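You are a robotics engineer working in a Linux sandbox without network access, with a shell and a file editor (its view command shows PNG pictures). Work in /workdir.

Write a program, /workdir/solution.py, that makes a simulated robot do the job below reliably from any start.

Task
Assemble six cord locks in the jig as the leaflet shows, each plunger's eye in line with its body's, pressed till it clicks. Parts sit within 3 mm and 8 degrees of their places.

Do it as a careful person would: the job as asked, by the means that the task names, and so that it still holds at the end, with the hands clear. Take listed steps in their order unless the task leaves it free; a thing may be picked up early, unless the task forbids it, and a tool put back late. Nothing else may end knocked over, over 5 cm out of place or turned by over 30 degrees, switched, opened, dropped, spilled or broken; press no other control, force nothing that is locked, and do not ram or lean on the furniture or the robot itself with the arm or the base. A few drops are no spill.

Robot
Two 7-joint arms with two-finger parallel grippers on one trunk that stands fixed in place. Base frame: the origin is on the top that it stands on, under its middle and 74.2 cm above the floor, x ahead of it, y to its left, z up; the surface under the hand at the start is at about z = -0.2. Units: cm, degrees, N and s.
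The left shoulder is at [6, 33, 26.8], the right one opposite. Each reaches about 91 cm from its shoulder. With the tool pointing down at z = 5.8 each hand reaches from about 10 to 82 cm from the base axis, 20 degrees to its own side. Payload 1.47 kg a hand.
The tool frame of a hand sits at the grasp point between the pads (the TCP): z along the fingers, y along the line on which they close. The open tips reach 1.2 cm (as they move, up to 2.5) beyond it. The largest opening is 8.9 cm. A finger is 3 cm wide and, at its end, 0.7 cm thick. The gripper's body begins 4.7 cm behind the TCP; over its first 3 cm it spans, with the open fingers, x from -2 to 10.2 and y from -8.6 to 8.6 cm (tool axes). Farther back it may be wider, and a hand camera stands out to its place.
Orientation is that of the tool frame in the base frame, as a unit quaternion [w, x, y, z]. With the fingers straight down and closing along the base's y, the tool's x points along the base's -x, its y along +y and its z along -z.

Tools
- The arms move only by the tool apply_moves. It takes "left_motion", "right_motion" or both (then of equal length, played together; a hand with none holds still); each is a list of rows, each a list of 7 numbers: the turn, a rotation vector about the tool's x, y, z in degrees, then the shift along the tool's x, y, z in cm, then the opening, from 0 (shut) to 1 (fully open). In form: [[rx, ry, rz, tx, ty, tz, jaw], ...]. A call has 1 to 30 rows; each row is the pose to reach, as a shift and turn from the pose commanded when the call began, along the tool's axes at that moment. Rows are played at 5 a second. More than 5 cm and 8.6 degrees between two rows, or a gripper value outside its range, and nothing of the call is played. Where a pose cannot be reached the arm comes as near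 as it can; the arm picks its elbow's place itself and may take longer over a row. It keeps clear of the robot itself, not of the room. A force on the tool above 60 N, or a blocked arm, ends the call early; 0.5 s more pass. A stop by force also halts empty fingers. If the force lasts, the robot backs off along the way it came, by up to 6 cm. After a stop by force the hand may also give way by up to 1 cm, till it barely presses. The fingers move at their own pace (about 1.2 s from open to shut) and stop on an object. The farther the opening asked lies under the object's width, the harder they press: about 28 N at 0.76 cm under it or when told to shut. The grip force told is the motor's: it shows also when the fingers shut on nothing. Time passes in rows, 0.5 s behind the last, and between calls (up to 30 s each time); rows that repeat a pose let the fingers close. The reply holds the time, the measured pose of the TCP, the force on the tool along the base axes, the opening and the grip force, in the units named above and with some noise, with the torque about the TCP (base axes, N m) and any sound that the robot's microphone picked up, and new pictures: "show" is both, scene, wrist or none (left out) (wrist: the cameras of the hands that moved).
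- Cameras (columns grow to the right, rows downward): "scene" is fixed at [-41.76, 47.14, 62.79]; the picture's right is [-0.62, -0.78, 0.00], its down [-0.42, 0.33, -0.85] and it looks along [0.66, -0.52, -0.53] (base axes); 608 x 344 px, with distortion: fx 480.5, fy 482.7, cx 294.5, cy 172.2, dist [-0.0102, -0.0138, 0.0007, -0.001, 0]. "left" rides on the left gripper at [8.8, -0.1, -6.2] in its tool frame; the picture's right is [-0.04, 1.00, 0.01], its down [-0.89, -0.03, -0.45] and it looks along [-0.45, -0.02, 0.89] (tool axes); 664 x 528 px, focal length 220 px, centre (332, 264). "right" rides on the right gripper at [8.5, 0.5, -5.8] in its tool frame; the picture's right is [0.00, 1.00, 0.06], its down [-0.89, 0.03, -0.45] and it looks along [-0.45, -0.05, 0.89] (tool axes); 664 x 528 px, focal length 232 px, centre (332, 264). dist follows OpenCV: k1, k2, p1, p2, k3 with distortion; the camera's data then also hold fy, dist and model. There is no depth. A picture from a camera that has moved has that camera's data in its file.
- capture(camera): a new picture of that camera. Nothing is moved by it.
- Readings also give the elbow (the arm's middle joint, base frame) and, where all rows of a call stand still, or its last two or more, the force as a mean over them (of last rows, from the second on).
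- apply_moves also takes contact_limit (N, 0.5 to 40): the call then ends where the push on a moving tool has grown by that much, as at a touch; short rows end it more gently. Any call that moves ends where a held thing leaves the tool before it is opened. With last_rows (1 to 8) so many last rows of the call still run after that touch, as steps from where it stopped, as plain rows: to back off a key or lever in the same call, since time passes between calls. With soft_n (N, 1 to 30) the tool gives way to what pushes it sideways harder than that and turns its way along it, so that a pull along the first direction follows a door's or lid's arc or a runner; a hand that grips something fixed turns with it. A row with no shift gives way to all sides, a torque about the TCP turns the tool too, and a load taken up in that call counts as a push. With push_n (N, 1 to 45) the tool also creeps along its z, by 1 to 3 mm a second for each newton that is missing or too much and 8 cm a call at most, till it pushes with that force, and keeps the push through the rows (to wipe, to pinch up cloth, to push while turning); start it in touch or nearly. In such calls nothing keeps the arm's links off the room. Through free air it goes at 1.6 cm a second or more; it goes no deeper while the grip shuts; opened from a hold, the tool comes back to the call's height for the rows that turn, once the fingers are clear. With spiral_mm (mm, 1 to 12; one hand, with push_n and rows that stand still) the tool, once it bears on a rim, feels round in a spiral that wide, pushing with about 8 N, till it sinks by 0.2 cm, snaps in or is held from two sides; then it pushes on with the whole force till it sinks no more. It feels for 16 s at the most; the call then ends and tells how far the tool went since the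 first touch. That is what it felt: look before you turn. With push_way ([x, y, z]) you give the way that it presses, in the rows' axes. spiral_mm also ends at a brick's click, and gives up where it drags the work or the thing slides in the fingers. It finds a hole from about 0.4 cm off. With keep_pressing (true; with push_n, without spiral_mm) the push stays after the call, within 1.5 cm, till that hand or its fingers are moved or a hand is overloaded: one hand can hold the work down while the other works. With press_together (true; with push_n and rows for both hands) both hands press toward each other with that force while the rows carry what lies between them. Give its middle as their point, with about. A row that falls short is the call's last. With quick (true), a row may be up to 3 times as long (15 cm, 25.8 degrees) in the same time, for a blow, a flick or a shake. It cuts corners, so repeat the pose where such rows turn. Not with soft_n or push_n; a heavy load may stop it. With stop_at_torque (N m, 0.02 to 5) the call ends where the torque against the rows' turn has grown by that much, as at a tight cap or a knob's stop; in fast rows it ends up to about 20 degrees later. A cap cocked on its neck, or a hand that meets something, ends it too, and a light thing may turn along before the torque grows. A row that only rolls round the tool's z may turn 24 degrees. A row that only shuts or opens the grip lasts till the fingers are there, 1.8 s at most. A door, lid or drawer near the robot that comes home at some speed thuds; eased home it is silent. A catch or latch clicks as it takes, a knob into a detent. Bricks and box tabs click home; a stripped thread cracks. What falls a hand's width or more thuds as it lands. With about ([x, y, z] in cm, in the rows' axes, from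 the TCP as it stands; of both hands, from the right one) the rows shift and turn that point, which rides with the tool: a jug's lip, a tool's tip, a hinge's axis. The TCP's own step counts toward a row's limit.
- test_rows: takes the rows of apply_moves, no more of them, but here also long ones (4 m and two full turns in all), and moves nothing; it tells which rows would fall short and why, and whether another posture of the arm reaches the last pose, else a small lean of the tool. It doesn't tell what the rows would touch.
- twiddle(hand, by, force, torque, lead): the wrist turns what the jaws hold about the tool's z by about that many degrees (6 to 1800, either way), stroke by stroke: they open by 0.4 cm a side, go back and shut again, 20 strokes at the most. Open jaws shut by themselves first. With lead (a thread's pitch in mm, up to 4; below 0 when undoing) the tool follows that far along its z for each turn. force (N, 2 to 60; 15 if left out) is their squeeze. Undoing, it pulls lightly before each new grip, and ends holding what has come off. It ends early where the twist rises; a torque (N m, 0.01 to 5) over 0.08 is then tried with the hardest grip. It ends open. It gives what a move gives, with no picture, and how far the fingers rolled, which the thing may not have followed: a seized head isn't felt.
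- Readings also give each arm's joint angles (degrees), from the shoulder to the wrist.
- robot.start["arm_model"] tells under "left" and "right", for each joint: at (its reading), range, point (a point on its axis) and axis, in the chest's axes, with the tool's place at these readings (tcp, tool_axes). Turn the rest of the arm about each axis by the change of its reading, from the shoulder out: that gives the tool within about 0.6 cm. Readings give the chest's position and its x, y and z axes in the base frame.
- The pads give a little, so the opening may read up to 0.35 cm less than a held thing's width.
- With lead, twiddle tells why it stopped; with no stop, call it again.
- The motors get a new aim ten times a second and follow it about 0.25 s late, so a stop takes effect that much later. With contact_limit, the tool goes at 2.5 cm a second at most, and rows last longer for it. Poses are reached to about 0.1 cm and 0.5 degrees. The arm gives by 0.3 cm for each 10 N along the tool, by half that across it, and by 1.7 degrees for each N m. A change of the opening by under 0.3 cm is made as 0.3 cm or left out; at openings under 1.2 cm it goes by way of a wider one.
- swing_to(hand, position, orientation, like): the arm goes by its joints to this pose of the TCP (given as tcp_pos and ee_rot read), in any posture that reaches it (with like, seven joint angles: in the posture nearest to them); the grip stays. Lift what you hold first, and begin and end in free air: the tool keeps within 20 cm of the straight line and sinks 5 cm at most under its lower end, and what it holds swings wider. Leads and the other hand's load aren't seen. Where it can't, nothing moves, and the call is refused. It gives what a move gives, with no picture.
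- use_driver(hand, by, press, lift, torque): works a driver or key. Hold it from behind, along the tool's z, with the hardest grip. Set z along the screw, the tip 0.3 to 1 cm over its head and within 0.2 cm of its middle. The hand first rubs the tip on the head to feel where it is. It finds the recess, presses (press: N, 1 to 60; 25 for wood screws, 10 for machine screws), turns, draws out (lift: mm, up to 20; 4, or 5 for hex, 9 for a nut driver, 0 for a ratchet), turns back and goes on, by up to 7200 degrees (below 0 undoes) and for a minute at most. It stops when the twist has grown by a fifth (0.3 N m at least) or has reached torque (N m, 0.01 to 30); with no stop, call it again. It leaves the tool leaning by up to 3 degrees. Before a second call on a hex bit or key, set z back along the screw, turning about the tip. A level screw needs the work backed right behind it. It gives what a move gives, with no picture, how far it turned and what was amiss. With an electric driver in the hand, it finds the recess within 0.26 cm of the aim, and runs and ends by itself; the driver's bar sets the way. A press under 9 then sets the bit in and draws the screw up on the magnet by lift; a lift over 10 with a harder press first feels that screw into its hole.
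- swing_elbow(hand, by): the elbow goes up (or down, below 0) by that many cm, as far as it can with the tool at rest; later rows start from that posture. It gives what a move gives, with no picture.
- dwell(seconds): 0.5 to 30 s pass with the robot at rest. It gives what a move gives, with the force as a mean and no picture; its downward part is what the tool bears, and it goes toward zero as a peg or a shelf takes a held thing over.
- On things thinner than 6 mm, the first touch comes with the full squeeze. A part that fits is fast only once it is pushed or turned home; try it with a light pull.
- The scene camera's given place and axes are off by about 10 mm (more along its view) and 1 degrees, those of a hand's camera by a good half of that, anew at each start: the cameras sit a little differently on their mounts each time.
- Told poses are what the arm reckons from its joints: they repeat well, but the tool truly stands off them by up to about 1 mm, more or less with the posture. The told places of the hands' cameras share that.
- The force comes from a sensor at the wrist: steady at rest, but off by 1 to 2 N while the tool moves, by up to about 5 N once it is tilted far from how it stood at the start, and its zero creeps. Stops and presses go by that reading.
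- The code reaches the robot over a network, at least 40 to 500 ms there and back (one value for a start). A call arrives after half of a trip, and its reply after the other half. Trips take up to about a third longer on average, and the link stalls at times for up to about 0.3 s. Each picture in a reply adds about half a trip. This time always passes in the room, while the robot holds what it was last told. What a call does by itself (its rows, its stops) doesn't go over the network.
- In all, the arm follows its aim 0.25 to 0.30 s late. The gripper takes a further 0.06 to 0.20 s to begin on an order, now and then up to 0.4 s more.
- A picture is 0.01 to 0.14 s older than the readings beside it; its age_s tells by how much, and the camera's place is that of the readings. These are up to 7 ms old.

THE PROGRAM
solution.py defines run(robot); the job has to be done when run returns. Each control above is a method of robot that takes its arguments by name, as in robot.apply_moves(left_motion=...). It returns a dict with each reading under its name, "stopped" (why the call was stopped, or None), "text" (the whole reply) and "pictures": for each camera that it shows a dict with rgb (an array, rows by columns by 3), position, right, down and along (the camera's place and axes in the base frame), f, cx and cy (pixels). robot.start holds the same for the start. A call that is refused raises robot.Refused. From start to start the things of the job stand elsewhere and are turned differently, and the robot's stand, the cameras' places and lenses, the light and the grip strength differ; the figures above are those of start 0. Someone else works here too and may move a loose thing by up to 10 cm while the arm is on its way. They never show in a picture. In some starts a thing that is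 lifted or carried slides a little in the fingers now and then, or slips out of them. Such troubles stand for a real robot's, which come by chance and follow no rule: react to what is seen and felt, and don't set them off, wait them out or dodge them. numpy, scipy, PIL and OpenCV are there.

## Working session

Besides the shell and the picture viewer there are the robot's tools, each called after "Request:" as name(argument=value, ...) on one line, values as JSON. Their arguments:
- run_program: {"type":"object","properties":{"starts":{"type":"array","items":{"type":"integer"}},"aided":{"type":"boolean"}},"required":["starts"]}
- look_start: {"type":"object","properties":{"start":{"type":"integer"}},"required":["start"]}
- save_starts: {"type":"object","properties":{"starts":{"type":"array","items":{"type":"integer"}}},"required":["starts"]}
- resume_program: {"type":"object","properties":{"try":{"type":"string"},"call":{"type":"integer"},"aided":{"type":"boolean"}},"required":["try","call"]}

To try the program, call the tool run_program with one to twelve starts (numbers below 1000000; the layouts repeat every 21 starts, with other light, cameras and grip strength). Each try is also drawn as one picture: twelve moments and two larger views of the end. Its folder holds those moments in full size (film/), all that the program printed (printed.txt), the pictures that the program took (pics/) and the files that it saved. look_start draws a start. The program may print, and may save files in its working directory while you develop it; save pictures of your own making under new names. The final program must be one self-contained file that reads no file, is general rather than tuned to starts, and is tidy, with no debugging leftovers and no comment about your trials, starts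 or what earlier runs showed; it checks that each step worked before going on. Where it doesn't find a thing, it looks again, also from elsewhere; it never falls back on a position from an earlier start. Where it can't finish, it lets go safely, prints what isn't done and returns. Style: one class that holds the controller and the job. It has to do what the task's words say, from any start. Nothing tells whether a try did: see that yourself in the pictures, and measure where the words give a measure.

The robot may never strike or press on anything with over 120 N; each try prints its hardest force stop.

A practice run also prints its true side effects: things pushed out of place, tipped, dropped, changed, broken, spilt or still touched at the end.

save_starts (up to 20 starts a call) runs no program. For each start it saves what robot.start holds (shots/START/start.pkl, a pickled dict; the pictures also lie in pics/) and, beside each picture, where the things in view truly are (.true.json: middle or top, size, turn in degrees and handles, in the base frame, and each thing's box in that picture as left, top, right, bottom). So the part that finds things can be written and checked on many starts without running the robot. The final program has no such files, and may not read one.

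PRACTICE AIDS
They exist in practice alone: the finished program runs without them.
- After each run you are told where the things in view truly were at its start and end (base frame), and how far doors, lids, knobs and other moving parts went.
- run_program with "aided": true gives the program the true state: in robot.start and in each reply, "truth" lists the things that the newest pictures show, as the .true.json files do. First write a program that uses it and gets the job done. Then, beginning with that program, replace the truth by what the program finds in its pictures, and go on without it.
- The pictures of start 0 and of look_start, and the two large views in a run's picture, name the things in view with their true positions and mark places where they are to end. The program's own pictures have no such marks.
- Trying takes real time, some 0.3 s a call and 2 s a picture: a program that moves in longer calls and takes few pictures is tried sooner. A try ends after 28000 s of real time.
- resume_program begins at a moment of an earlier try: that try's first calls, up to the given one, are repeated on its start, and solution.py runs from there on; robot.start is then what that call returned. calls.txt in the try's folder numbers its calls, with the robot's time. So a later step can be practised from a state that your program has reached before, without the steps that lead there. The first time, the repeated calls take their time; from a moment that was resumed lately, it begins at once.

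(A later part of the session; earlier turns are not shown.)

Request:
run_program(starts=[0], aided=true)

```text
start 0: the program ran to its end; ended at 223 s after 96 calls; force stops 0; side effects: none; picture: runs/023_start0/film.png
truly, at the start (base frame, cm): cord lock body middle [34.3, -27.5, 1.1], turned -164.0 degrees; small spring middle [26.9, 27.7, 0.4], turned 83.0 degrees; cord lock body middle [16.0, 11.2, 1.1], turned 127.0 degrees; small spring middle [19.7, -2.4, 0.4], turned 29.0 degrees; small spring middle [19.9, 8.2, 0.4], turned 125.0 degrees; cord lock body middle [2.6, 9.6, 1.1], turned 50.0 degrees; small spring middle [18.3, 12.7, 0.4], turned 54.0 degrees; cord lock body middle [44.3, -16.5, 1.1], turned 9.0 degrees; small spring middle [41.4, 13.8, 0.4], turned -4.0 degrees; cord lock body middle [26.2, -21.4, 1.1], turned 176.0 degrees; small spring middle [17.0, 4.5, 0.4], turned -68.0 degrees; loose plunger middle [28.2, -2.0, 0.4], turned 179.0 degrees; loose plunger middle [18.0, 30.5, 0.4], turned 150.0 degrees; loose plunger middle [11.3, 5.7, 0.4], turned 107.0 degrees; loose plunger middle [33.0, 8.1, 0.4], turned 128.0 degrees; loose plunger middle [25.1, 36.8, 0.4], turned 139.0 degrees
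truly, at the end (base frame, cm): cord lock body middle [34.3, -27.5, 1.1], turned -164.0 degrees; small spring middle [26.9, 27.7, 0.4], turned 83.0 degrees; cord lock body middle [16.0, 11.2, 1.1], turned 127.0 degrees; small spring middle [19.7, -2.4, 0.4], turned 29.0 degrees; small spring middle [19.9, 8.2, 0.4], turned 125.0 degrees; cord lock body middle [2.6, 9.6, 1.1], turned 50.0 degrees; small spring middle [18.3, 12.7, 0.4], turned 54.0 degrees; cord lock body middle [44.3, -16.5, 1.1], turned 9.0 degrees; cord lock body middle [26.2, -21.4, 1.1], turned 176.0 degrees; small spring middle [17.0, 4.5, 0.4], turned -68.0 degrees; loose plunger middle [28.2, -2.0, 0.4], turned 179.0 degrees; loose plunger middle [18.0, 30.5, 0.4], turned 150.0 degrees; loose plunger middle [11.3, 5.7, 0.4], turned 107.0 degrees; loose plunger middle [33.0, 8.1, 0.4], turned 128.0 degrees; loose plunger middle [25.1, 36.8, 0.4], turned 139.0 degrees; loose plunger middle [18.6, -12.6, 0.4], turned 97.0 degrees
#92 213s inspect blue body [ 44.3 -16.5   1. ] err [-0.    0.04 -0.05] tilt 0/0 dyaw -1.0 jigyaw -85.9 quality=0.69
#92 213s plan blue body [ 44.3 -16.5   1. ] right cost 0.3 lean 0/0 camz 0.0 open 0.9 load [0.   0.   4.12] goal [23.43 21.35  0.32] 
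#95 221s hover blue body [ 44.3 -16.5   1. ] err [-0.    0.04 -0.05] tilt 0/0 dyaw -1.0 jigyaw -85.9 quality=0.78 moved=0.09
Traceback (most recent call last):
  File "solution.py", line 1690, in run
    try: J.assemble()
         ~~~~~~~~~~^^
  File "solution.py", line 1643, in assemble
    if len(nest.parts) == done and self.persist(self.fit_part, kind, nest) and kind == "plunger":
                                   ~~~~~~~~~~~~^^^^^^^^^^^^^^^^^^^^^^^^^^^
  File "solution.py", line 1629, in persist
    if step(*arguments):
       ~~~~^^^^^^^^^^^^
  File "solution.py", line 1596, in fit_part
    self.pick_up(part, plan.grip, views)
    ~~~~~~~~~~~~^^^^^^^^^^^^^^^^^^^^^^^^
  File "solution.py", line 1424, in pick_up
    self.take_hold(arm, part, part.pose @ np.linalg.inv(grip.load), grip.width)
    ~~~~~~~~~~~~~~^^^^^^^^^^^^^^^^^^^^^^^^^^^^^^^^^^^^^^^^^^^^^^^^^^^^^^^^^^^^^
  File "solution.py", line 1385, in take_hold
    self.close_in(arm, pose, 0.2, contact_limit=TOUCH)
                                                ^^^^^
NameError: name 'TOUCH' is not defined

cpu 47
```

```bash
cd /workdir && cat /tmp/t28.txt; wc -l src/*.py dev/dbg.py; cat src/00_head.py src/05_util.py src/07_shapes.py src/08_things.py src/10_init.py
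```

```text
2 18 q1.00 24s b021200 s111111 p4555 p1[45. -0.] None>7.0 | p3[34. 23.] None>4.9
1 18 q0.86 25s b020010 s114111 p44445 p5[27. 29.] None>3.9
3 18 q1.00 22s b001000 s121111 p4443 p4[24.  2.] 13.0>5.8 | p6[43.  7.] None>4.5
4 18 q1.00 33s b105110 s112322 p5a55b p3[ 44. -12.] None>5.0
5 18 q0.79 33s b003004 s11111 p44434 s6[ 24. -17.] 12.2>9.7 | p6[35. 25.] None>5.0
6 18 q0.95 28s b010100 s361132 p48563 p2[33. 14.] None>3.6
7 18 q1.00 25s b201000 s111211 p6448 p4[29.  6.] None>None | p5[15. 19.] None>5.7
   42 src/00_head.py
   74 src/05_util.py
   63 src/07_shapes.py
   44 src/08_things.py
   27 src/10_init.py
  195 src/20_kin.py
  180 src/30_move.py
  137 src/40_camera.py
   58 src/45_fit.py
  166 src/50_survey.py
   30 src/52_leaflet.py
   45 src/54_racks.py
  189 src/56_parts.py
  128 src/60_plan.py
  159 src/70_handle.py
  115 src/80_job.py
   43 dev/dbg.py
 1695 total
"""Assemble six barrel cord locks in their jig, as the leaflet shows.

Units are cm, degrees and N. A pose is a 4 x 4 matrix in the base frame.
"""
import heapq
import itertools
from types import SimpleNamespace as Record

import cv2
import numpy as np
from scipy import ndimage
from scipy.spatial.transform import Rotation

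X, Y, Z = np.eye(3)
HANDS = ("left", "right")
POINTING_DOWN = np.diag([-1.0, 1.0, -1.0])

# How far the tool may stand off its aim, since the arm moves in small steps.
LEAST_STEP = np.array([0.07] * 3 + [0.4] * 3)

# How high the hand waits over a grip, and up to what cost a planned grip counts as easy.
HOVER, EASY = 3.5, 9.0

# The gripper: its widest gap, and how far the tips reach past the TCP at a gap.
WIDEST = 8.89
TIP_REACH = ([0.0, 1.0, 1.7, 3.0, 5.0, 7.0, 8.89], [2.45, 2.5, 2.52, 2.5, 2.28, 1.85, 1.2])

# Balls that cover an arm: link, middle (from the shoulder, joints at zero), radius.
ARM_BALLS = np.array([
    [0, 0, 0, -25, 6.3], [0, 0, 0, -18, 5], [0, 0, 0, -12, 5], [0, 0, 0, -6, 5.3],
    [1, 0, 0, 0, 5.5], [2, 0, 7, 0, 5.2], [2, 0, 8, 6, 4], [2, 0, 5, 12, 5], [2, 0, 0, 16, 5],
    [3, 0, 0, 22, 5], [3, 5.3, 0, 29.3, 5.2], [4, 5.3, -6, 29.3, 5], [4, 1, -7, 36, 4],
    [4, -2.5, -3, 41, 4.7], [4, -2.5, 0, 45, 4.5], [5, -2.5, 0, 50, 4.2], [5, -2.5, -3.5, 54, 4],
    [5, -2.5, -7, 58, 3.3], [5, -2.5, -6, 63.5, 4.2], [6, -2.5, 0, 63.5, 4],
    [6, -10.1, 0, 61.5, 4], [6, -9.5, 0, 66, 4.3]])

# Balls that cover the gripper's body: middle in the tool frame, radius.
PALM_BALLS = np.array([
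    [0, 0, -17.5, 4.2], [0, 1.8, -13, 3.8], [0, -1.8, -13, 3.8], [0, 2.4, -9.5, 3.2],
    [0, -2.4, -9.5, 3.2], [0, 3, -6.8, 2.5], [0, -3, -6.8, 2.5], [0, 0, -6.8, 2.5],
    [-4.3, 0, -9.7, 2.2], [-4.3, 0, -11.3, 2.2], [5.5, 0, -11, 1.3]])


def unit(v):
    v = np.asarray(v, float)
    return v / np.maximum(np.linalg.norm(v, axis=-1, keepdims=True), 1e-12)


def turn(axis, degrees):
    """The rotation matrix about an axis; a stack of them for an array of angles."""
    return Rotation.from_rotvec(np.radians(degrees)[..., None] * unit(axis)).as_matrix()


def turn_vector(matrix):
    return Rotation.from_matrix(matrix).as_rotvec(degrees=True)


def angle_about(axis, a, b):
    """The angle that takes a to b about an axis."""
    a, b = (v - axis * np.sum(v * axis, -1, keepdims=True) for v in (a, b))
    return np.degrees(np.arctan2(np.sum(np.cross(a, b) * axis, -1), np.sum(a * b, -1)))


def wrap(degrees, period=360.0):
    return (degrees + period / 2) % period - period / 2


def tilt(pose):
    """The angle between a frame's z and the vertical."""
    return np.degrees(np.arccos(np.clip(pose[..., 2, 2], -1, 1)))


def pose_of(position=(0, 0, 0), rotation=np.eye(3)):
    shape = np.broadcast_shapes(np.shape(position)[:-1], np.shape(rotation)[:-2])
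    pose = np.zeros(shape + (4, 4))
    pose[..., :3, :3], pose[..., :3, 3], pose[..., 3, 3] = rotation, position, 1
    return pose


def small_pose(six):
    """The pose for a shift and a rotation vector."""
    return pose_of(six[:3], Rotation.from_rotvec(six[3:], degrees=True).as_matrix())


def raised(pose, by):
    return pose_of(Z * by) @ pose


def spun(pose, degrees):
    """The pose turned about its own z."""
    return pose @ pose_of(rotation=turn(Z, degrees))


def placed(pose, points):
    """Points of a frame (or a stack of frames) in its parent's coordinates."""
    return points @ np.swapaxes(pose[..., :3, :3], -1, -2) + pose[..., None, :3, 3]


def box(pose, half, rounding=0.0):
    return Record(pose=pose, half=np.array(half, float), rounding=rounding)


def box_distance(points, solid):
    """Signed distance from a box whose upright edges are rounded."""
    d = np.abs((points - solid.pose[:3, 3]) @ solid.pose[:3, :3]) - solid.half
    a, b = d[..., 0] + solid.rounding, d[..., 1] + solid.rounding
    flat = np.hypot(np.maximum(a, 0), np.maximum(b, 0)) + np.minimum(np.maximum(a, b), 0)
    a, b = flat - solid.rounding, d[..., 2]
    return np.hypot(np.maximum(a, 0), np.maximum(b, 0)) + np.minimum(np.maximum(a, b), 0)


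def clearance(points, radii, solids):
    """The least gap between balls (last but one axis) and any of the boxes."""
    gaps = [(box_distance(points, solid) - radii).min(-1) for solid in solids]
    return np.min(gaps, axis=0) if gaps else np.full(points.shape[:-2], 99.0)



def ring(radius, flat=np.inf, count=40):
    """The outline of a circle with two flats."""
    angles = (np.arange(count) + 0.5) * 2 * np.pi / count
    return np.c_[radius * np.cos(angles), np.clip(radius * np.sin(angles), -flat, flat)]


def plate(length, width, cut):
    """The outline of a rectangle with its corners cut."""
    a, b = length / 2, width / 2
    half = np.array([(a, cut - b), (a, b - cut), (a - cut, b), (cut - a, b), (-a, b - cut)])
    half = np.concatenate([np.linspace(p, q, int(np.linalg.norm(q - p) / 0.4) + 1, endpoint=False)
                           for p, q in zip(half, half[1:])])
    return np.r_[half, -half]


def level(outline, height):
    return np.c_[outline, np.full(len(outline), height)]


def eyes(radius, flat, size, height):
    """The two mouths of a hole that crosses a barrel along y."""
    x, z = ring(size, count=20).T
    y = np.minimum(np.sqrt(radius ** 2 - x ** 2), flat)
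    return [np.c_[x, side * y, z + height] for side in (1, -1)]


def make_shape(prisms, holes=()):
    """A thing made of convex prisms (outline, foot, top), with the rims of its holes."""
    shape = Record(hulls=[], faces=[], holes=list(holes))
    loops = list(holes)
    for outline, foot, top in prisms:
        sides = unit(np.roll(outline, -1, 0) - outline) @ [[0, -1], [1, 0]]
        shape.faces.append((np.r_[level(sides, 0), [Z, -Z]],
                            np.r_[np.sum(sides * outline, 1), top, -foot]))
        loops += [level(outline, foot), level(outline, top)]
        shape.hulls.append(np.concatenate(loops[-2:]))
    shape.points = np.concatenate([(loop + np.roll(loop, 1, 0)) / 2 for loop in loops])
    shape.tangents = np.concatenate([loop - np.roll(loop, 1, 0) for loop in loops])
    shape.half = np.ptp(shape.points, axis=0) / 2
    shape.middle = shape.points.min(0) + shape.half
    return shape


def visible_edges(shape, eye):
    """Points and tangents of the edges and flanks that are seen from a place in the shape's frame."""
    points, tangents = [shape.points], [shape.tangents]
    for hull in shape.hulls:
        foot, top = np.split(hull, 2)
        bearing = angle_about(Z, -eye, foot - eye)
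        if np.ptp(bearing) < 170:
            count = int((top[0, 2] - foot[0, 2]) / 0.14)
            for i in (bearing.argmin(), bearing.argmax()):
                points.append(np.linspace(foot[i], top[i], count + 2)[1:-1])
                tangents.append(np.tile(0.14 * Z, (count, 1)))
    points, tangents = np.concatenate(points), np.concatenate(tangents)
    seen = np.ones(len(points), bool)
    for normals, offsets in shape.faces:
        rates = (eye - points) @ normals.T + 1e-9
        shares = (offsets - 0.02 - points @ normals.T) / rates
        seen &= np.where(rates < 0, shares, 0).max(1).clip(0) > np.where(rates > 0, shares, 1).min(1)
    return points[seen], tangents[seen]


# The things at their nominal size. A part's frame has z up its axis from the end that goes in
# first, and y through its eye. The jig's frame lies on its top, x along the nests from 1 to 6.
PITCH, JIG_HEIGHT, NEST_DEPTH = 3.8, 1.5, 0.9
NESTS = np.outer((np.arange(6) - 2.5) * PITCH, X)
JIG = make_shape([(plate(23.9, 4.91, 0.36) - [0, 0.4], -JIG_HEIGHT, 0)],
                 [level(ring(0.995, 0.9, 24), 0) + nest for nest in NESTS])
RACK = (20.7, 4.4, 1.43)
SHAPES = {
    "body": make_shape([(ring(0.835, 0.745), 0, 2.57)],
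                       [level(ring(0.57, count=28), 2.57), *eyes(0.835, 0.745, 0.29, 1.86)]),
    "spring": make_shape([(ring(0.49, count=28), 0, 1.3)]),
    "plunger": make_shape([(ring(0.515, count=28), 0.03, 1.48), (ring(0.825, 0.725), 1.48, 2.0)],
                          eyes(0.515, 0.515, 0.27, 0.69))}

# Holes that stand out from the wall on both sides: middle, the way it faces, step to the wall.
MARKS = {"body": np.array([[(0, 0, 2.57), Z, 0.7 * X]]
                          + [[(0, side * 0.72, 1.86), side * Y, 0.47 * Z] for side in (1, -1)]
                          + [[(0, side * 0.66, 1.86), -side * Y, 0.42 * X] for side in (1, -1)]),
         "plunger": np.array([[(0, side * 0.47, 0.69), side * Y, 0.45 * Z] for side in (1, -1)])}

# The angles between its axis and the vertical at which each kind of part can rest.
TILTS = {"body": (0, 90), "spring": (0, 90), "plunger": (0, 81, 180)}

# Where each kind can be held across its axis: height, radius, and half the width over the flats.
# The first place of each leaves the part free to go into the jig.
HOLDS = {"body": [(2.05, 0.85, 0.75), (1.3, 0.85, 0.75), (0.55, 0.85, 0.75)],
         "spring": [(1.1, 0.49, 0.49), (0.65, 0.49, 0.49)],
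         "plunger": [(1.74, 0.85, 0.75), (0.5, 0.52, 0.52)]}

# Heights above a nest's floor: of the rim that a part has to pass, and at which it may be let go.
RIMS = {"body": 0.9, "spring": 2.6, "plunger": 2.6}
SEATS = {"body": (0,), "spring": (2.05, 2.25), "plunger": (1.63,)}

# Mixes of log red, green and blue in which each colour stands out from the wood.
TINTS = {"red": (1, -1, 0), "yellow": (0, 1, -1), "blue": (-1, 0, 1), "steel": (-0.5, -0.5, 1)}
HUES = {"red": 355, "yellow": 45, "blue": 220}


def colour_name(rgb):
    hue = cv2.cvtColor(np.float32([[rgb]]), cv2.COLOR_RGB2HSV)[0, 0, 0]
    return min(HUES, key=lambda name: abs(wrap(hue - HUES[name])))


class CordLockJob:
    """The controller of both arms, their eyes, and the job itself."""

    def __init__(self, robot):
        self.robot = robot
        self.reply = robot.start
        self.arms = {hand: self.describe_arm(hand) for hand in HANDS}
        self.table = 0.0
        self.scale = 1.0
        self.jig = None
        self.leaflet = None
        self.racks = []
        self.fences = []
        self.parts = []
        self.nests = []
        self.setbacks = []
        self.views = []
        self.matches = np.zeros((0, 6))
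        self.trunk = [box(pose_of([0, 0, 2]), [5.55, 5.55, 6], 5.55),
                      box(pose_of([-1.3, 0, 9.2]), [10, 2.8, 1.4]),
                      box(pose_of([-11, 0, 47], turn(Y, -18)), [2.2, 2.2, 39], 2.2)]
        self.feet = [box(pose_of(arm.points[0] * [1, 1, 0] + middle), half, rounding)
                     for arm in self.arms.values()
                     for middle, half, rounding in (([-0.55, 0, -2], [8.6, 6.55, 2], 0),
                                                    ([0, 0, 0], [6.3, 6.3, 2], 6.3),
                                                    ([0, 0, 16], [5, 5, 16], 5))]
```

```bash
cd /workdir && cat src/20_kin.py src/30_move.py
```

```text
    # ------------------------------------------------------------ kinematics

    def describe_arm(self, hand):
        """The arm's geometry with all joints at zero, and its present state."""
        start = self.robot.start
        model, chest = start["arm_model"][hand], np.array(start["chest position"])
        tool = pose_of(chest + model["tcp"],
                       Rotation.from_matrix(np.transpose(model["tool_axes"])).as_matrix())
        arm = Record(hand=hand, limits=np.array(model["range"]), axes=unit(model["axis"]),
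                     points=chest + model["point"], gap=start[hand + "_finger_gap"], load=None)
        links = self.links(arm, -np.array(model["at"]))[1:]
        arm.axes = np.round(np.einsum("nij,nj->ni", links[:, :3, :3], arm.axes))
        arm.points = placed(links, arm.points[:, None])[:, 0]
        arm.tool = links[-1] @ tool
        arm.aim = self.told_pose(arm)
        arm.mount = np.linalg.inv(arm.aim) @ self.told_camera(start["pictures"][hand])
        arm.errors, arm.strains = np.zeros(12), {}
        return arm

    def other(self, arm):
        return self.arms["left" if arm.hand == "right" else "right"]

    def joints(self, arm):
        return np.array(self.reply[arm.hand + "_joint angles"])

    def told_pose(self, arm):
        quaternion = np.roll(self.reply[arm.hand + "_ee_rot"], -1)
        return pose_of(self.reply[arm.hand + "_tcp_pos"], Rotation.from_quat(quaternion).as_matrix())

    @staticmethod
    def links(arm, joints):
        """How far the foot and each link have moved from where they are at zero."""
        frames = [np.broadcast_to(np.eye(4), joints.shape[:-1] + (4, 4))]
        for i in range(7):
            rotation = turn(arm.axes[i], joints[..., i])
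            frames.append(frames[-1] @ pose_of(arm.points[i] - rotation @ arm.points[i], rotation))
        return np.stack(frames, -3)

    def forward(self, arm, joints):
        return self.links(arm, joints)[..., 7, :, :] @ arm.tool

    def sag(self, arm, joints, errors):
        """What takes a told pose to the true one, given the errors of the joint readings."""
        return (self.forward(arm, joints + np.r_[errors[6:], 0])
                @ np.linalg.inv(self.forward(arm, joints)))

    def tool_pose(self, arm):
        return self.sag(arm, self.joints(arm), arm.errors) @ self.told_pose(arm)

    def follow(self, arm, joints, pose):
        """The joints that reach a nearby pose with the least change; None if there are none."""
        for _ in range(30):
            links = self.links(arm, joints)[1:]
            tool = links[-1] @ arm.tool
            error = np.r_[(pose[:3, 3] - tool[:3, 3]) / 30,
                          np.radians(turn_vector(pose[:3, :3] @ tool[:3, :3].T))]
            if np.abs(error).max() < 1e-3:
                return joints
            axes = np.einsum("nij,nj->ni", links[:, :3, :3], arm.axes)
            levers = tool[:3, 3] - placed(links, arm.points[:, None])[:, 0]
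            rates = np.c_[np.cross(axes, levers) / 30, axes]
            step = np.degrees(rates @ np.linalg.solve(rates.T @ rates + 1e-4 * np.eye(6), error))
            joints = joints + step * min(1, 12 / np.abs(step).max())
        return None

    @staticmethod
    def inverse(arm, pose):
        """All postures that reach a pose, in closed form for a sweep of the last joint."""
        shoulder, elbow, wrist = arm.points[[0, 3, 4]]
        sense, upper, fore = arm.axes[0, 2], elbow - shoulder, wrist - elbow
        last = np.arange(-172.0, 173.0, 4.0)
        hand = pose[:3, :3] @ arm.tool[:3, :3].T @ turn(Z, -sense * last)
        span = pose[:3, 3] - hand @ (arm.tool[:3, 3] - wrist) - shoulder
        cosine = ((np.sum(span ** 2, 1) - upper @ upper - fore @ fore)
                  / (2 * np.linalg.norm(upper) * np.linalg.norm(fore)))
        bend = np.degrees(np.arccos(np.clip(cosine, -1, 1))) + angle_about(Y, fore, upper)
        bent = turn(Y, bend)
        folded, line = unit(upper + bent @ fore), unit(span)
        side = unit(np.cross(Z, line))
        aligned = (np.stack([line, side, np.cross(line, side)], -1)
                   @ np.stack([folded, Y + 0 * folded, np.cross(folded, Y)], -2))
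        fifth, sixth = aligned @ bent @ Z, hand @ Y
        along5, along6 = np.sum(fifth * line, 1), np.sum(sixth * line, 1)
        square = -along5 * along6 / np.sqrt((1 - along5 ** 2) * (1 - along6 ** 2) + 1e-12)
        valid = (np.abs(cosine) < 0.97) & (np.abs(square) < 1)
        found = []
        for sign in (1, -1):
            swivel = (angle_about(line, fifth, sixth)
                      + sign * np.degrees(np.arccos(np.clip(square, -1, 1))))
            r = turn(line, swivel) @ aligned
            w = np.swapaxes(r @ bent, 1, 2) @ hand
            for lean in (1, -1):
                angles = np.degrees([
                    sense * np.arctan2(lean * r[:, 1, 2], lean * r[:, 0, 2]),
                    lean * np.arccos(np.clip(r[:, 2, 2], -1, 1)),
                    sense * np.arctan2(lean * r[:, 2, 1], -lean * r[:, 2, 0]), np.radians(bend),
                    sense * np.arctan2(-w[:, 0, 1], w[:, 1, 1]),
                    np.arctan2(-w[:, 2, 0], w[:, 2, 2]), np.radians(last)])
                found.append(angles.T[valid])
        found = np.concatenate(found)
        return found[np.all((found > arm.limits[:, 0] + 3) & (found < arm.limits[:, 1] - 3), 1)]

    @staticmethod
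    def tip_reach(gap):
        return np.interp(gap, *TIP_REACH)

    def finger_points(self, gap):
        """Points over the last 3 cm of both fingers, in the tool frame."""
        blade = itertools.product(np.linspace(-1.5, 1.5, 7), (0, 0.7), (0, 0.6, 1.2, 2, 3))
        rib = itertools.product((-0.8, 0, 0.8), (1.35,), (1.2, 2, 3))
        one = np.array([*blade, *rib]) * [1, 1, -1] + [0, gap / 2, self.tip_reach(gap)]
        return np.r_[one, one * [1, -1, 1]]

    def hand_balls(self, arm, gap, fingers=True):
        """Balls that cover the gripper and its camera, with or without the finger ends."""
        one = [[0, 4.2, -7.1, 1.3], [0, 2.7, -5.9, 1.2], [0, 1.1, -4.6, 1.6]]
        if fingers:
            one += [[x, 0.5, z, 0.9] for x in (-0.9, 0.9) for z in (-0.6, -1.9, -3.2)]
        one = np.array(one) + [0, gap / 2, self.tip_reach(gap), 0]
        camera = np.r_[arm.mount[:3, 3] - 1.8 * arm.mount[:3, 2], 2.6]
        balls = np.r_[PALM_BALLS, [camera], one, one * [1, -1, 1, 1]]
        if fingers and arm.load:
            balls = np.r_[balls, [np.r_[arm.load.middle, 1.4]]]
        return balls

    def hand_gap(self, arm, pose, gap, solids, fingers=True):
        balls = self.hand_balls(arm, gap, fingers)
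        return clearance(placed(pose, balls[:, :3]), balls[:, 3], solids)

    def arm_balls(self, arm, joints):
        """Middles and radii of the balls on the arm, followed by those on its hand."""
        links, hand = self.links(arm, joints), self.hand_balls(arm, arm.gap)
        middles = placed(links[..., ARM_BALLS[:, 0].astype(int), :, :],
                         (ARM_BALLS[:, 1:4] + arm.points[0])[:, None])[..., 0, :]
        return (np.concatenate([middles, placed(links[..., 7, :, :] @ arm.tool, hand[:, :3])], -2),
                np.r_[ARM_BALLS[:, 4], hand[:, 3]])

    def gaps(self, arm, joints, other_joints=None):
        """For each posture: the gap to the robot itself, of the links to the room, of the hand."""
        middles, radii = self.arm_balls(arm, joints)
        other, count = self.other(arm), len(ARM_BALLS)
        theirs, their_radii = self.arm_balls(
            other, self.joints(other) if other_joints is None else other_joints)

        def between(mine, far, far_radii):
            apart = np.linalg.norm(middles[:, mine, None] - far[..., None, :, :], axis=-1)
            return (apart - radii[mine, None] - far_radii).min((1, 2))

        own = np.min([between(slice(16, None), middles[:, :10], radii[:10]),
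                      between(slice(count + 1, None), middles[:, 10:18], radii[10:18]) + 1.5,
                      between(slice(5, None), theirs, their_radii),
                      clearance(middles[:, 5:], radii[5:], self.trunk)], axis=0)
        room = self.furniture() + self.fences
        return (own, clearance(middles[:, 5:count], radii[5:count], room),
                clearance(middles[:, count:], radii[count:], room + self.feet + self.part_boxes()))

    def strain(self, arm, joints, other_joints=None):
        """How awkward each posture is; infinite where it is not allowed."""
        own, room, _ = self.gaps(arm, joints, other_joints)
        margin = np.minimum(joints - arm.limits[:, 0], arm.limits[:, 1] - joints)
        wanted = np.array([60, 30, 60, 12, 40, 30, 30])
        elbow = placed(self.links(arm, joints)[:, 3], arm.points[3:4])[:, 0]
        cost = (4 * np.sum(np.maximum(0, 1 - margin / wanted) ** 2, 1)
                + ((57 - elbow[:, 2]) / 20) ** 2 + np.sum((joints[:, [2, 4]] / 150) ** 2, 1)
                + (np.maximum(0, 5 - own) / 2) ** 2 + (np.maximum(0, 7 - room) / 3) ** 2)
        allowed = (own > 0.6) & (room > 2.5) & (margin.min(1) > 2.5) & (elbow[:, 2] > 26)
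        return np.where(allowed, cost, np.inf)

    def postures(self, arm, pose):
        """Allowed postures for a pose while the other arm is parked, with their strain."""
        joints = self.inverse(arm, pose)
        if not len(joints):
            return joints, np.zeros(0)
        cost = self.strain(arm, joints, self.parking(self.other(arm)))
        return joints[np.isfinite(cost)], cost[np.isfinite(cost)]

    def least_strain(self, arm, pose):
        key = tuple(np.round(pose[:3] * [20, 20, 20, 1]).flat)
        if key not in arm.strains:
            arm.strains[key] = self.postures(arm, pose)[1].min(initial=np.inf)
        failures = sum(failed is arm and np.abs((pose - there) * [8, 8, 8, 1]).max() < 3
                       for failed, there in self.setbacks)
        return arm.strains[key] + 3 * failures

    @staticmethod
    def upright(arm, heading, last, bend=130):
        """A compact posture with the tool high up and pointing down."""
        return np.array([arm.axes[0, 2] * heading, -40, 0, bend, 0, 220 - bend, last], float)

    def parking(self, arm):
        """The posture in which an idle arm faces away from the work."""
        work = (self.jig.pose[:3, 3] if self.jig else 30 * X) - arm.points[0]
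        away = np.degrees(np.arctan2(work[1], work[0])) + 80
        return self.upright(arm, away, self.joints(arm)[6], 95)

    # ---------------------------------------------------------------- motion

    @staticmethod
    def line(start, end, step=4.5, spin=None):
        """Poses along a straight way; spin is the turn about the vertical taken on it."""
        turned = end[:3, :3] @ start[:3, :3].T
        if spin is None:
            spin = np.degrees(np.arctan2(turned[1, 0] - turned[0, 1], turned[0, 0] + turned[1, 1]))
        rest, shift = turn_vector(turn(Z, -spin) @ turned), end[:3, 3] - start[:3, 3]
        count = int(max(np.linalg.norm(shift) / step, np.hypot(spin, np.linalg.norm(rest)) / 8)) + 1
        share = np.arange(1, count + 1) / count
        tilts = Rotation.from_rotvec(np.outer(share, rest), degrees=True).as_matrix()
        return list(pose_of(start[:3, 3] + np.outer(share, shift),
                            turn(Z, share * spin) @ tilts @ start[:3, :3]))

    @staticmethod
    def rows(arm, poses):
        steps = np.linalg.inv(arm.aim) @ np.array(poses)
        opening = np.full(len(steps), np.clip(arm.gap / WIDEST, 0, 1))
        return {arm.hand + "_motion":
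                np.c_[turn_vector(steps[:, :3, :3]), steps[:, :3, 3], opening].tolist()}

    def arrived(self, arm, goal):
        """Note where the arm is now aimed, and tell whether that is the goal."""
        off = np.linalg.inv(goal) @ self.told_pose(arm)
        off = np.r_[off[:3, 3], turn_vector(off[:3, :3])]
        beyond = off - np.clip(off, -LEAST_STEP, LEAST_STEP)
        there = not self.reply["stopped"] and np.all(np.abs(beyond) < 7 * LEAST_STEP)
        arm.aim = goal @ small_pose(beyond if there else off)
        if arm.load and self.reply[arm.hand + "_finger_gap"] < arm.gap + 0.15:
            arm.load = None
            raise RuntimeError("the part slipped out of the fingers")
        return there

    def play(self, arm, poses, **options):
        """Take the tool through the poses; False if it was stopped or fell short."""
        for first in range(0, len(poses), 30):
            chunk = poses[first:first + 30]
            self.reply = self.robot.apply_moves(**self.rows(arm, chunk), **options)
            if not self.arrived(arm, chunk[-1]):
                return False
        return True

    def slide(self, arm, goal, step=4.5, **options):
        return self.play(arm, self.line(arm.aim, goal, step), **options)

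    def close_in(self, arm, goal, step=1.0, **options):
        """Slide to a true pose, allowing for the errors of the joint readings."""
        return self.slide(arm, np.linalg.inv(self.sag(arm, self.joints(arm), arm.errors)) @ goal, step, **options)

    def set_gap(self, arm, gap):
        arm.gap = gap
        self.play(arm, [arm.aim] * 2)
        return self.reply[arm.hand + "_finger_gap"]

    def way_is_free(self, arm, joints):
        """Whether a run of postures keeps its distance, or at least what its ends have."""
        fading = np.linalg.norm(self.forward(arm, joints)[:, None, :3, 3]
                                - self.forward(arm, joints[[0, -1]])[:, :3, 3], axis=-1)
        for gap, wanted in zip(self.gaps(arm, joints), (2.0, 3.5, 1.8)):
            if np.any(gap < np.minimum(wanted, (gap[[0, -1]] - 0.3 + 0.1 * fading).min(1))):
                return False
        return bool(np.all((joints[1:] > arm.limits[:, 0] + 2) & (joints[1:] < arm.limits[:, 1] - 2)))

    def swing_is_free(self, arm, start, end):
        joints = np.linspace(start, end, int(np.abs(end - start)[:6].max() / 3) + 12)
        way = self.forward(arm, joints)[:, :3, 3]
        chord = way[-1] - way[0]
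        share = np.clip((way - way[0]) @ chord / max(chord @ chord, 1e-6), 0, 1)
        return (np.linalg.norm(way - way[0] - np.outer(share, chord), axis=1).max() < 18
                and way[:, 2].min() > min(way[0, 2], way[-1, 2]) - 4 and self.way_is_free(arm, joints))

    def route(self, arm, goal, refused):
        """The shortest chain of free swings to a posture, or None."""
        start = self.joints(arm)
        stops = [start, goal]
        for joints in (start, (start + goal) / 2, goal):
            tool = self.forward(arm, joints)
            out = tool[:3, 3] - arm.points[0]
            stops += [self.follow(arm, joints, raised(tool, by)) for by in (5, 12, 22)]
            stops.append(self.upright(arm, np.degrees(np.arctan2(out[1], out[0])), joints[6]))
        stops = [joints for joints in stops if joints is not None]
        length = np.array([[np.linalg.norm(a - b) + 40 for b in stops] for a in stops])
        chains = [(0, *via, 1) for count in range(4)
                  for via in itertools.permutations(range(2, len(stops)), count)]
        free = {(a, b): False for a, b in itertools.permutations(range(len(stops)), 2)
                if any(np.abs(leg - [stops[a], stops[b]]).max() < 6 for leg in refused)}
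        for chain in sorted(chains, key=lambda c: length[c[:-1], c[1:]].sum()):
            legs = list(zip(chain, chain[1:]))
            if not all(free.get(leg, True) for leg in legs):
                continue
            for a, b in legs:
                if (a, b) not in free:
                    free[a, b] = self.swing_is_free(arm, stops[a], stops[b])
                if not free[a, b]:
                    break
            else:
                return [stops[i] for i in chain[1:]]
        return None

    def swing(self, arm, goal, pose=None):
        """Go to a posture by the joints; False if there is no free way."""
        refused = []
        for _ in range(12):
            stops = self.route(arm, goal, refused)
            if not stops:
                return False
            target = pose if pose is not None and len(stops) == 1 else self.forward(arm, stops[0])
            try:
                self.reply = self.robot.swing_to(
                    hand=arm.hand, position=target[:3, 3].tolist(), like=stops[0].tolist(),
                    orientation=np.roll(Rotation.from_matrix(target[:3, :3]).as_quat(), 1).tolist())
            except self.robot.Refused:
                refused.append(np.array([self.joints(arm), stops[0]]))
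                continue
            there = self.arrived(arm, target)
            if not there or len(stops) == 1:
                return there
        return False

    def park(self, arm):
        goal = self.parking(arm)
        return np.abs(self.joints(arm) - goal).max() < 8 or self.swing(arm, goal)

    def straight_way(self, arm, goal, tolerated):
        """Poses that lead level with the higher end to the goal, if the arm can follow them."""
        height = max(arm.aim[2, 3], goal[2, 3])
        begin, end = (raised(pose, height - pose[2, 3]) for pose in (arm.aim, goal))
        spin = angle_about(Z, arm.aim[:3, 1], goal[:3, 1])
        for level, by in itertools.product((False, True), (spin, spin - 360 * np.sign(spin))):
            if abs(by) > 230:
                continue
            poses = (self.line(arm.aim, begin) + self.line(begin, end, spin=by) + self.line(end, goal)
                     if level else self.line(arm.aim, goal, spin=by))
            joints = [self.joints(arm)]
            for pose in poses:
                joints.append(self.follow(arm, joints[-1], pose))
                if joints[-1] is None:
                    break
            else:
                joints = np.array(joints)
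                if self.strain(arm, joints[-1:])[0] < tolerated and self.way_is_free(arm, joints):
                    return poses
        return None

    def travel(self, arm, goal):
        """Bring the tool through free air to a pose, with the other arm out of the way."""
        joints, cost = self.postures(arm, goal)
        if not len(joints) or not self.park(self.other(arm)):
            return False
        poses = self.straight_way(arm, goal, cost.min() + 1.0)
        if poses and self.play(arm, poses):
            return True
        for _ in range(3):
            best = np.argmin(cost + np.linalg.norm(joints - self.joints(arm), axis=1) / 300)
            if np.isfinite(cost[best]) and self.swing(arm, joints[best], goal):
                return True
            cost[np.abs(joints - joints[best]).max(1) < 20] = np.inf
        poses = self.straight_way(arm, goal, np.inf)
        return bool(poses) and self.play(arm, poses)

    def reach(self, arm, goal):
        if not self.travel(arm, goal):
            self.setbacks.append((arm, goal))
            raise RuntimeError("the arm found no free way")

    def easiest(self, options, patience=600):
        """Yield options (cost, arm, poses), best first, with the strain of their poses counted in."""
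        queue = [(option.cost, i, 0) for i, option in enumerate(options)]
        heapq.heapify(queue)
        while queue:
            cost, i, done = heapq.heappop(queue)
            if done == len(options[i].poses):
                options[i].cost = cost
                yield options[i]
            elif patience > 0:
                patience -= 1
                cost += self.least_strain(options[i].arm, options[i].poses[done])
                if np.isfinite(cost):
                    heapq.heappush(queue, (cost, i, done + 1))
```

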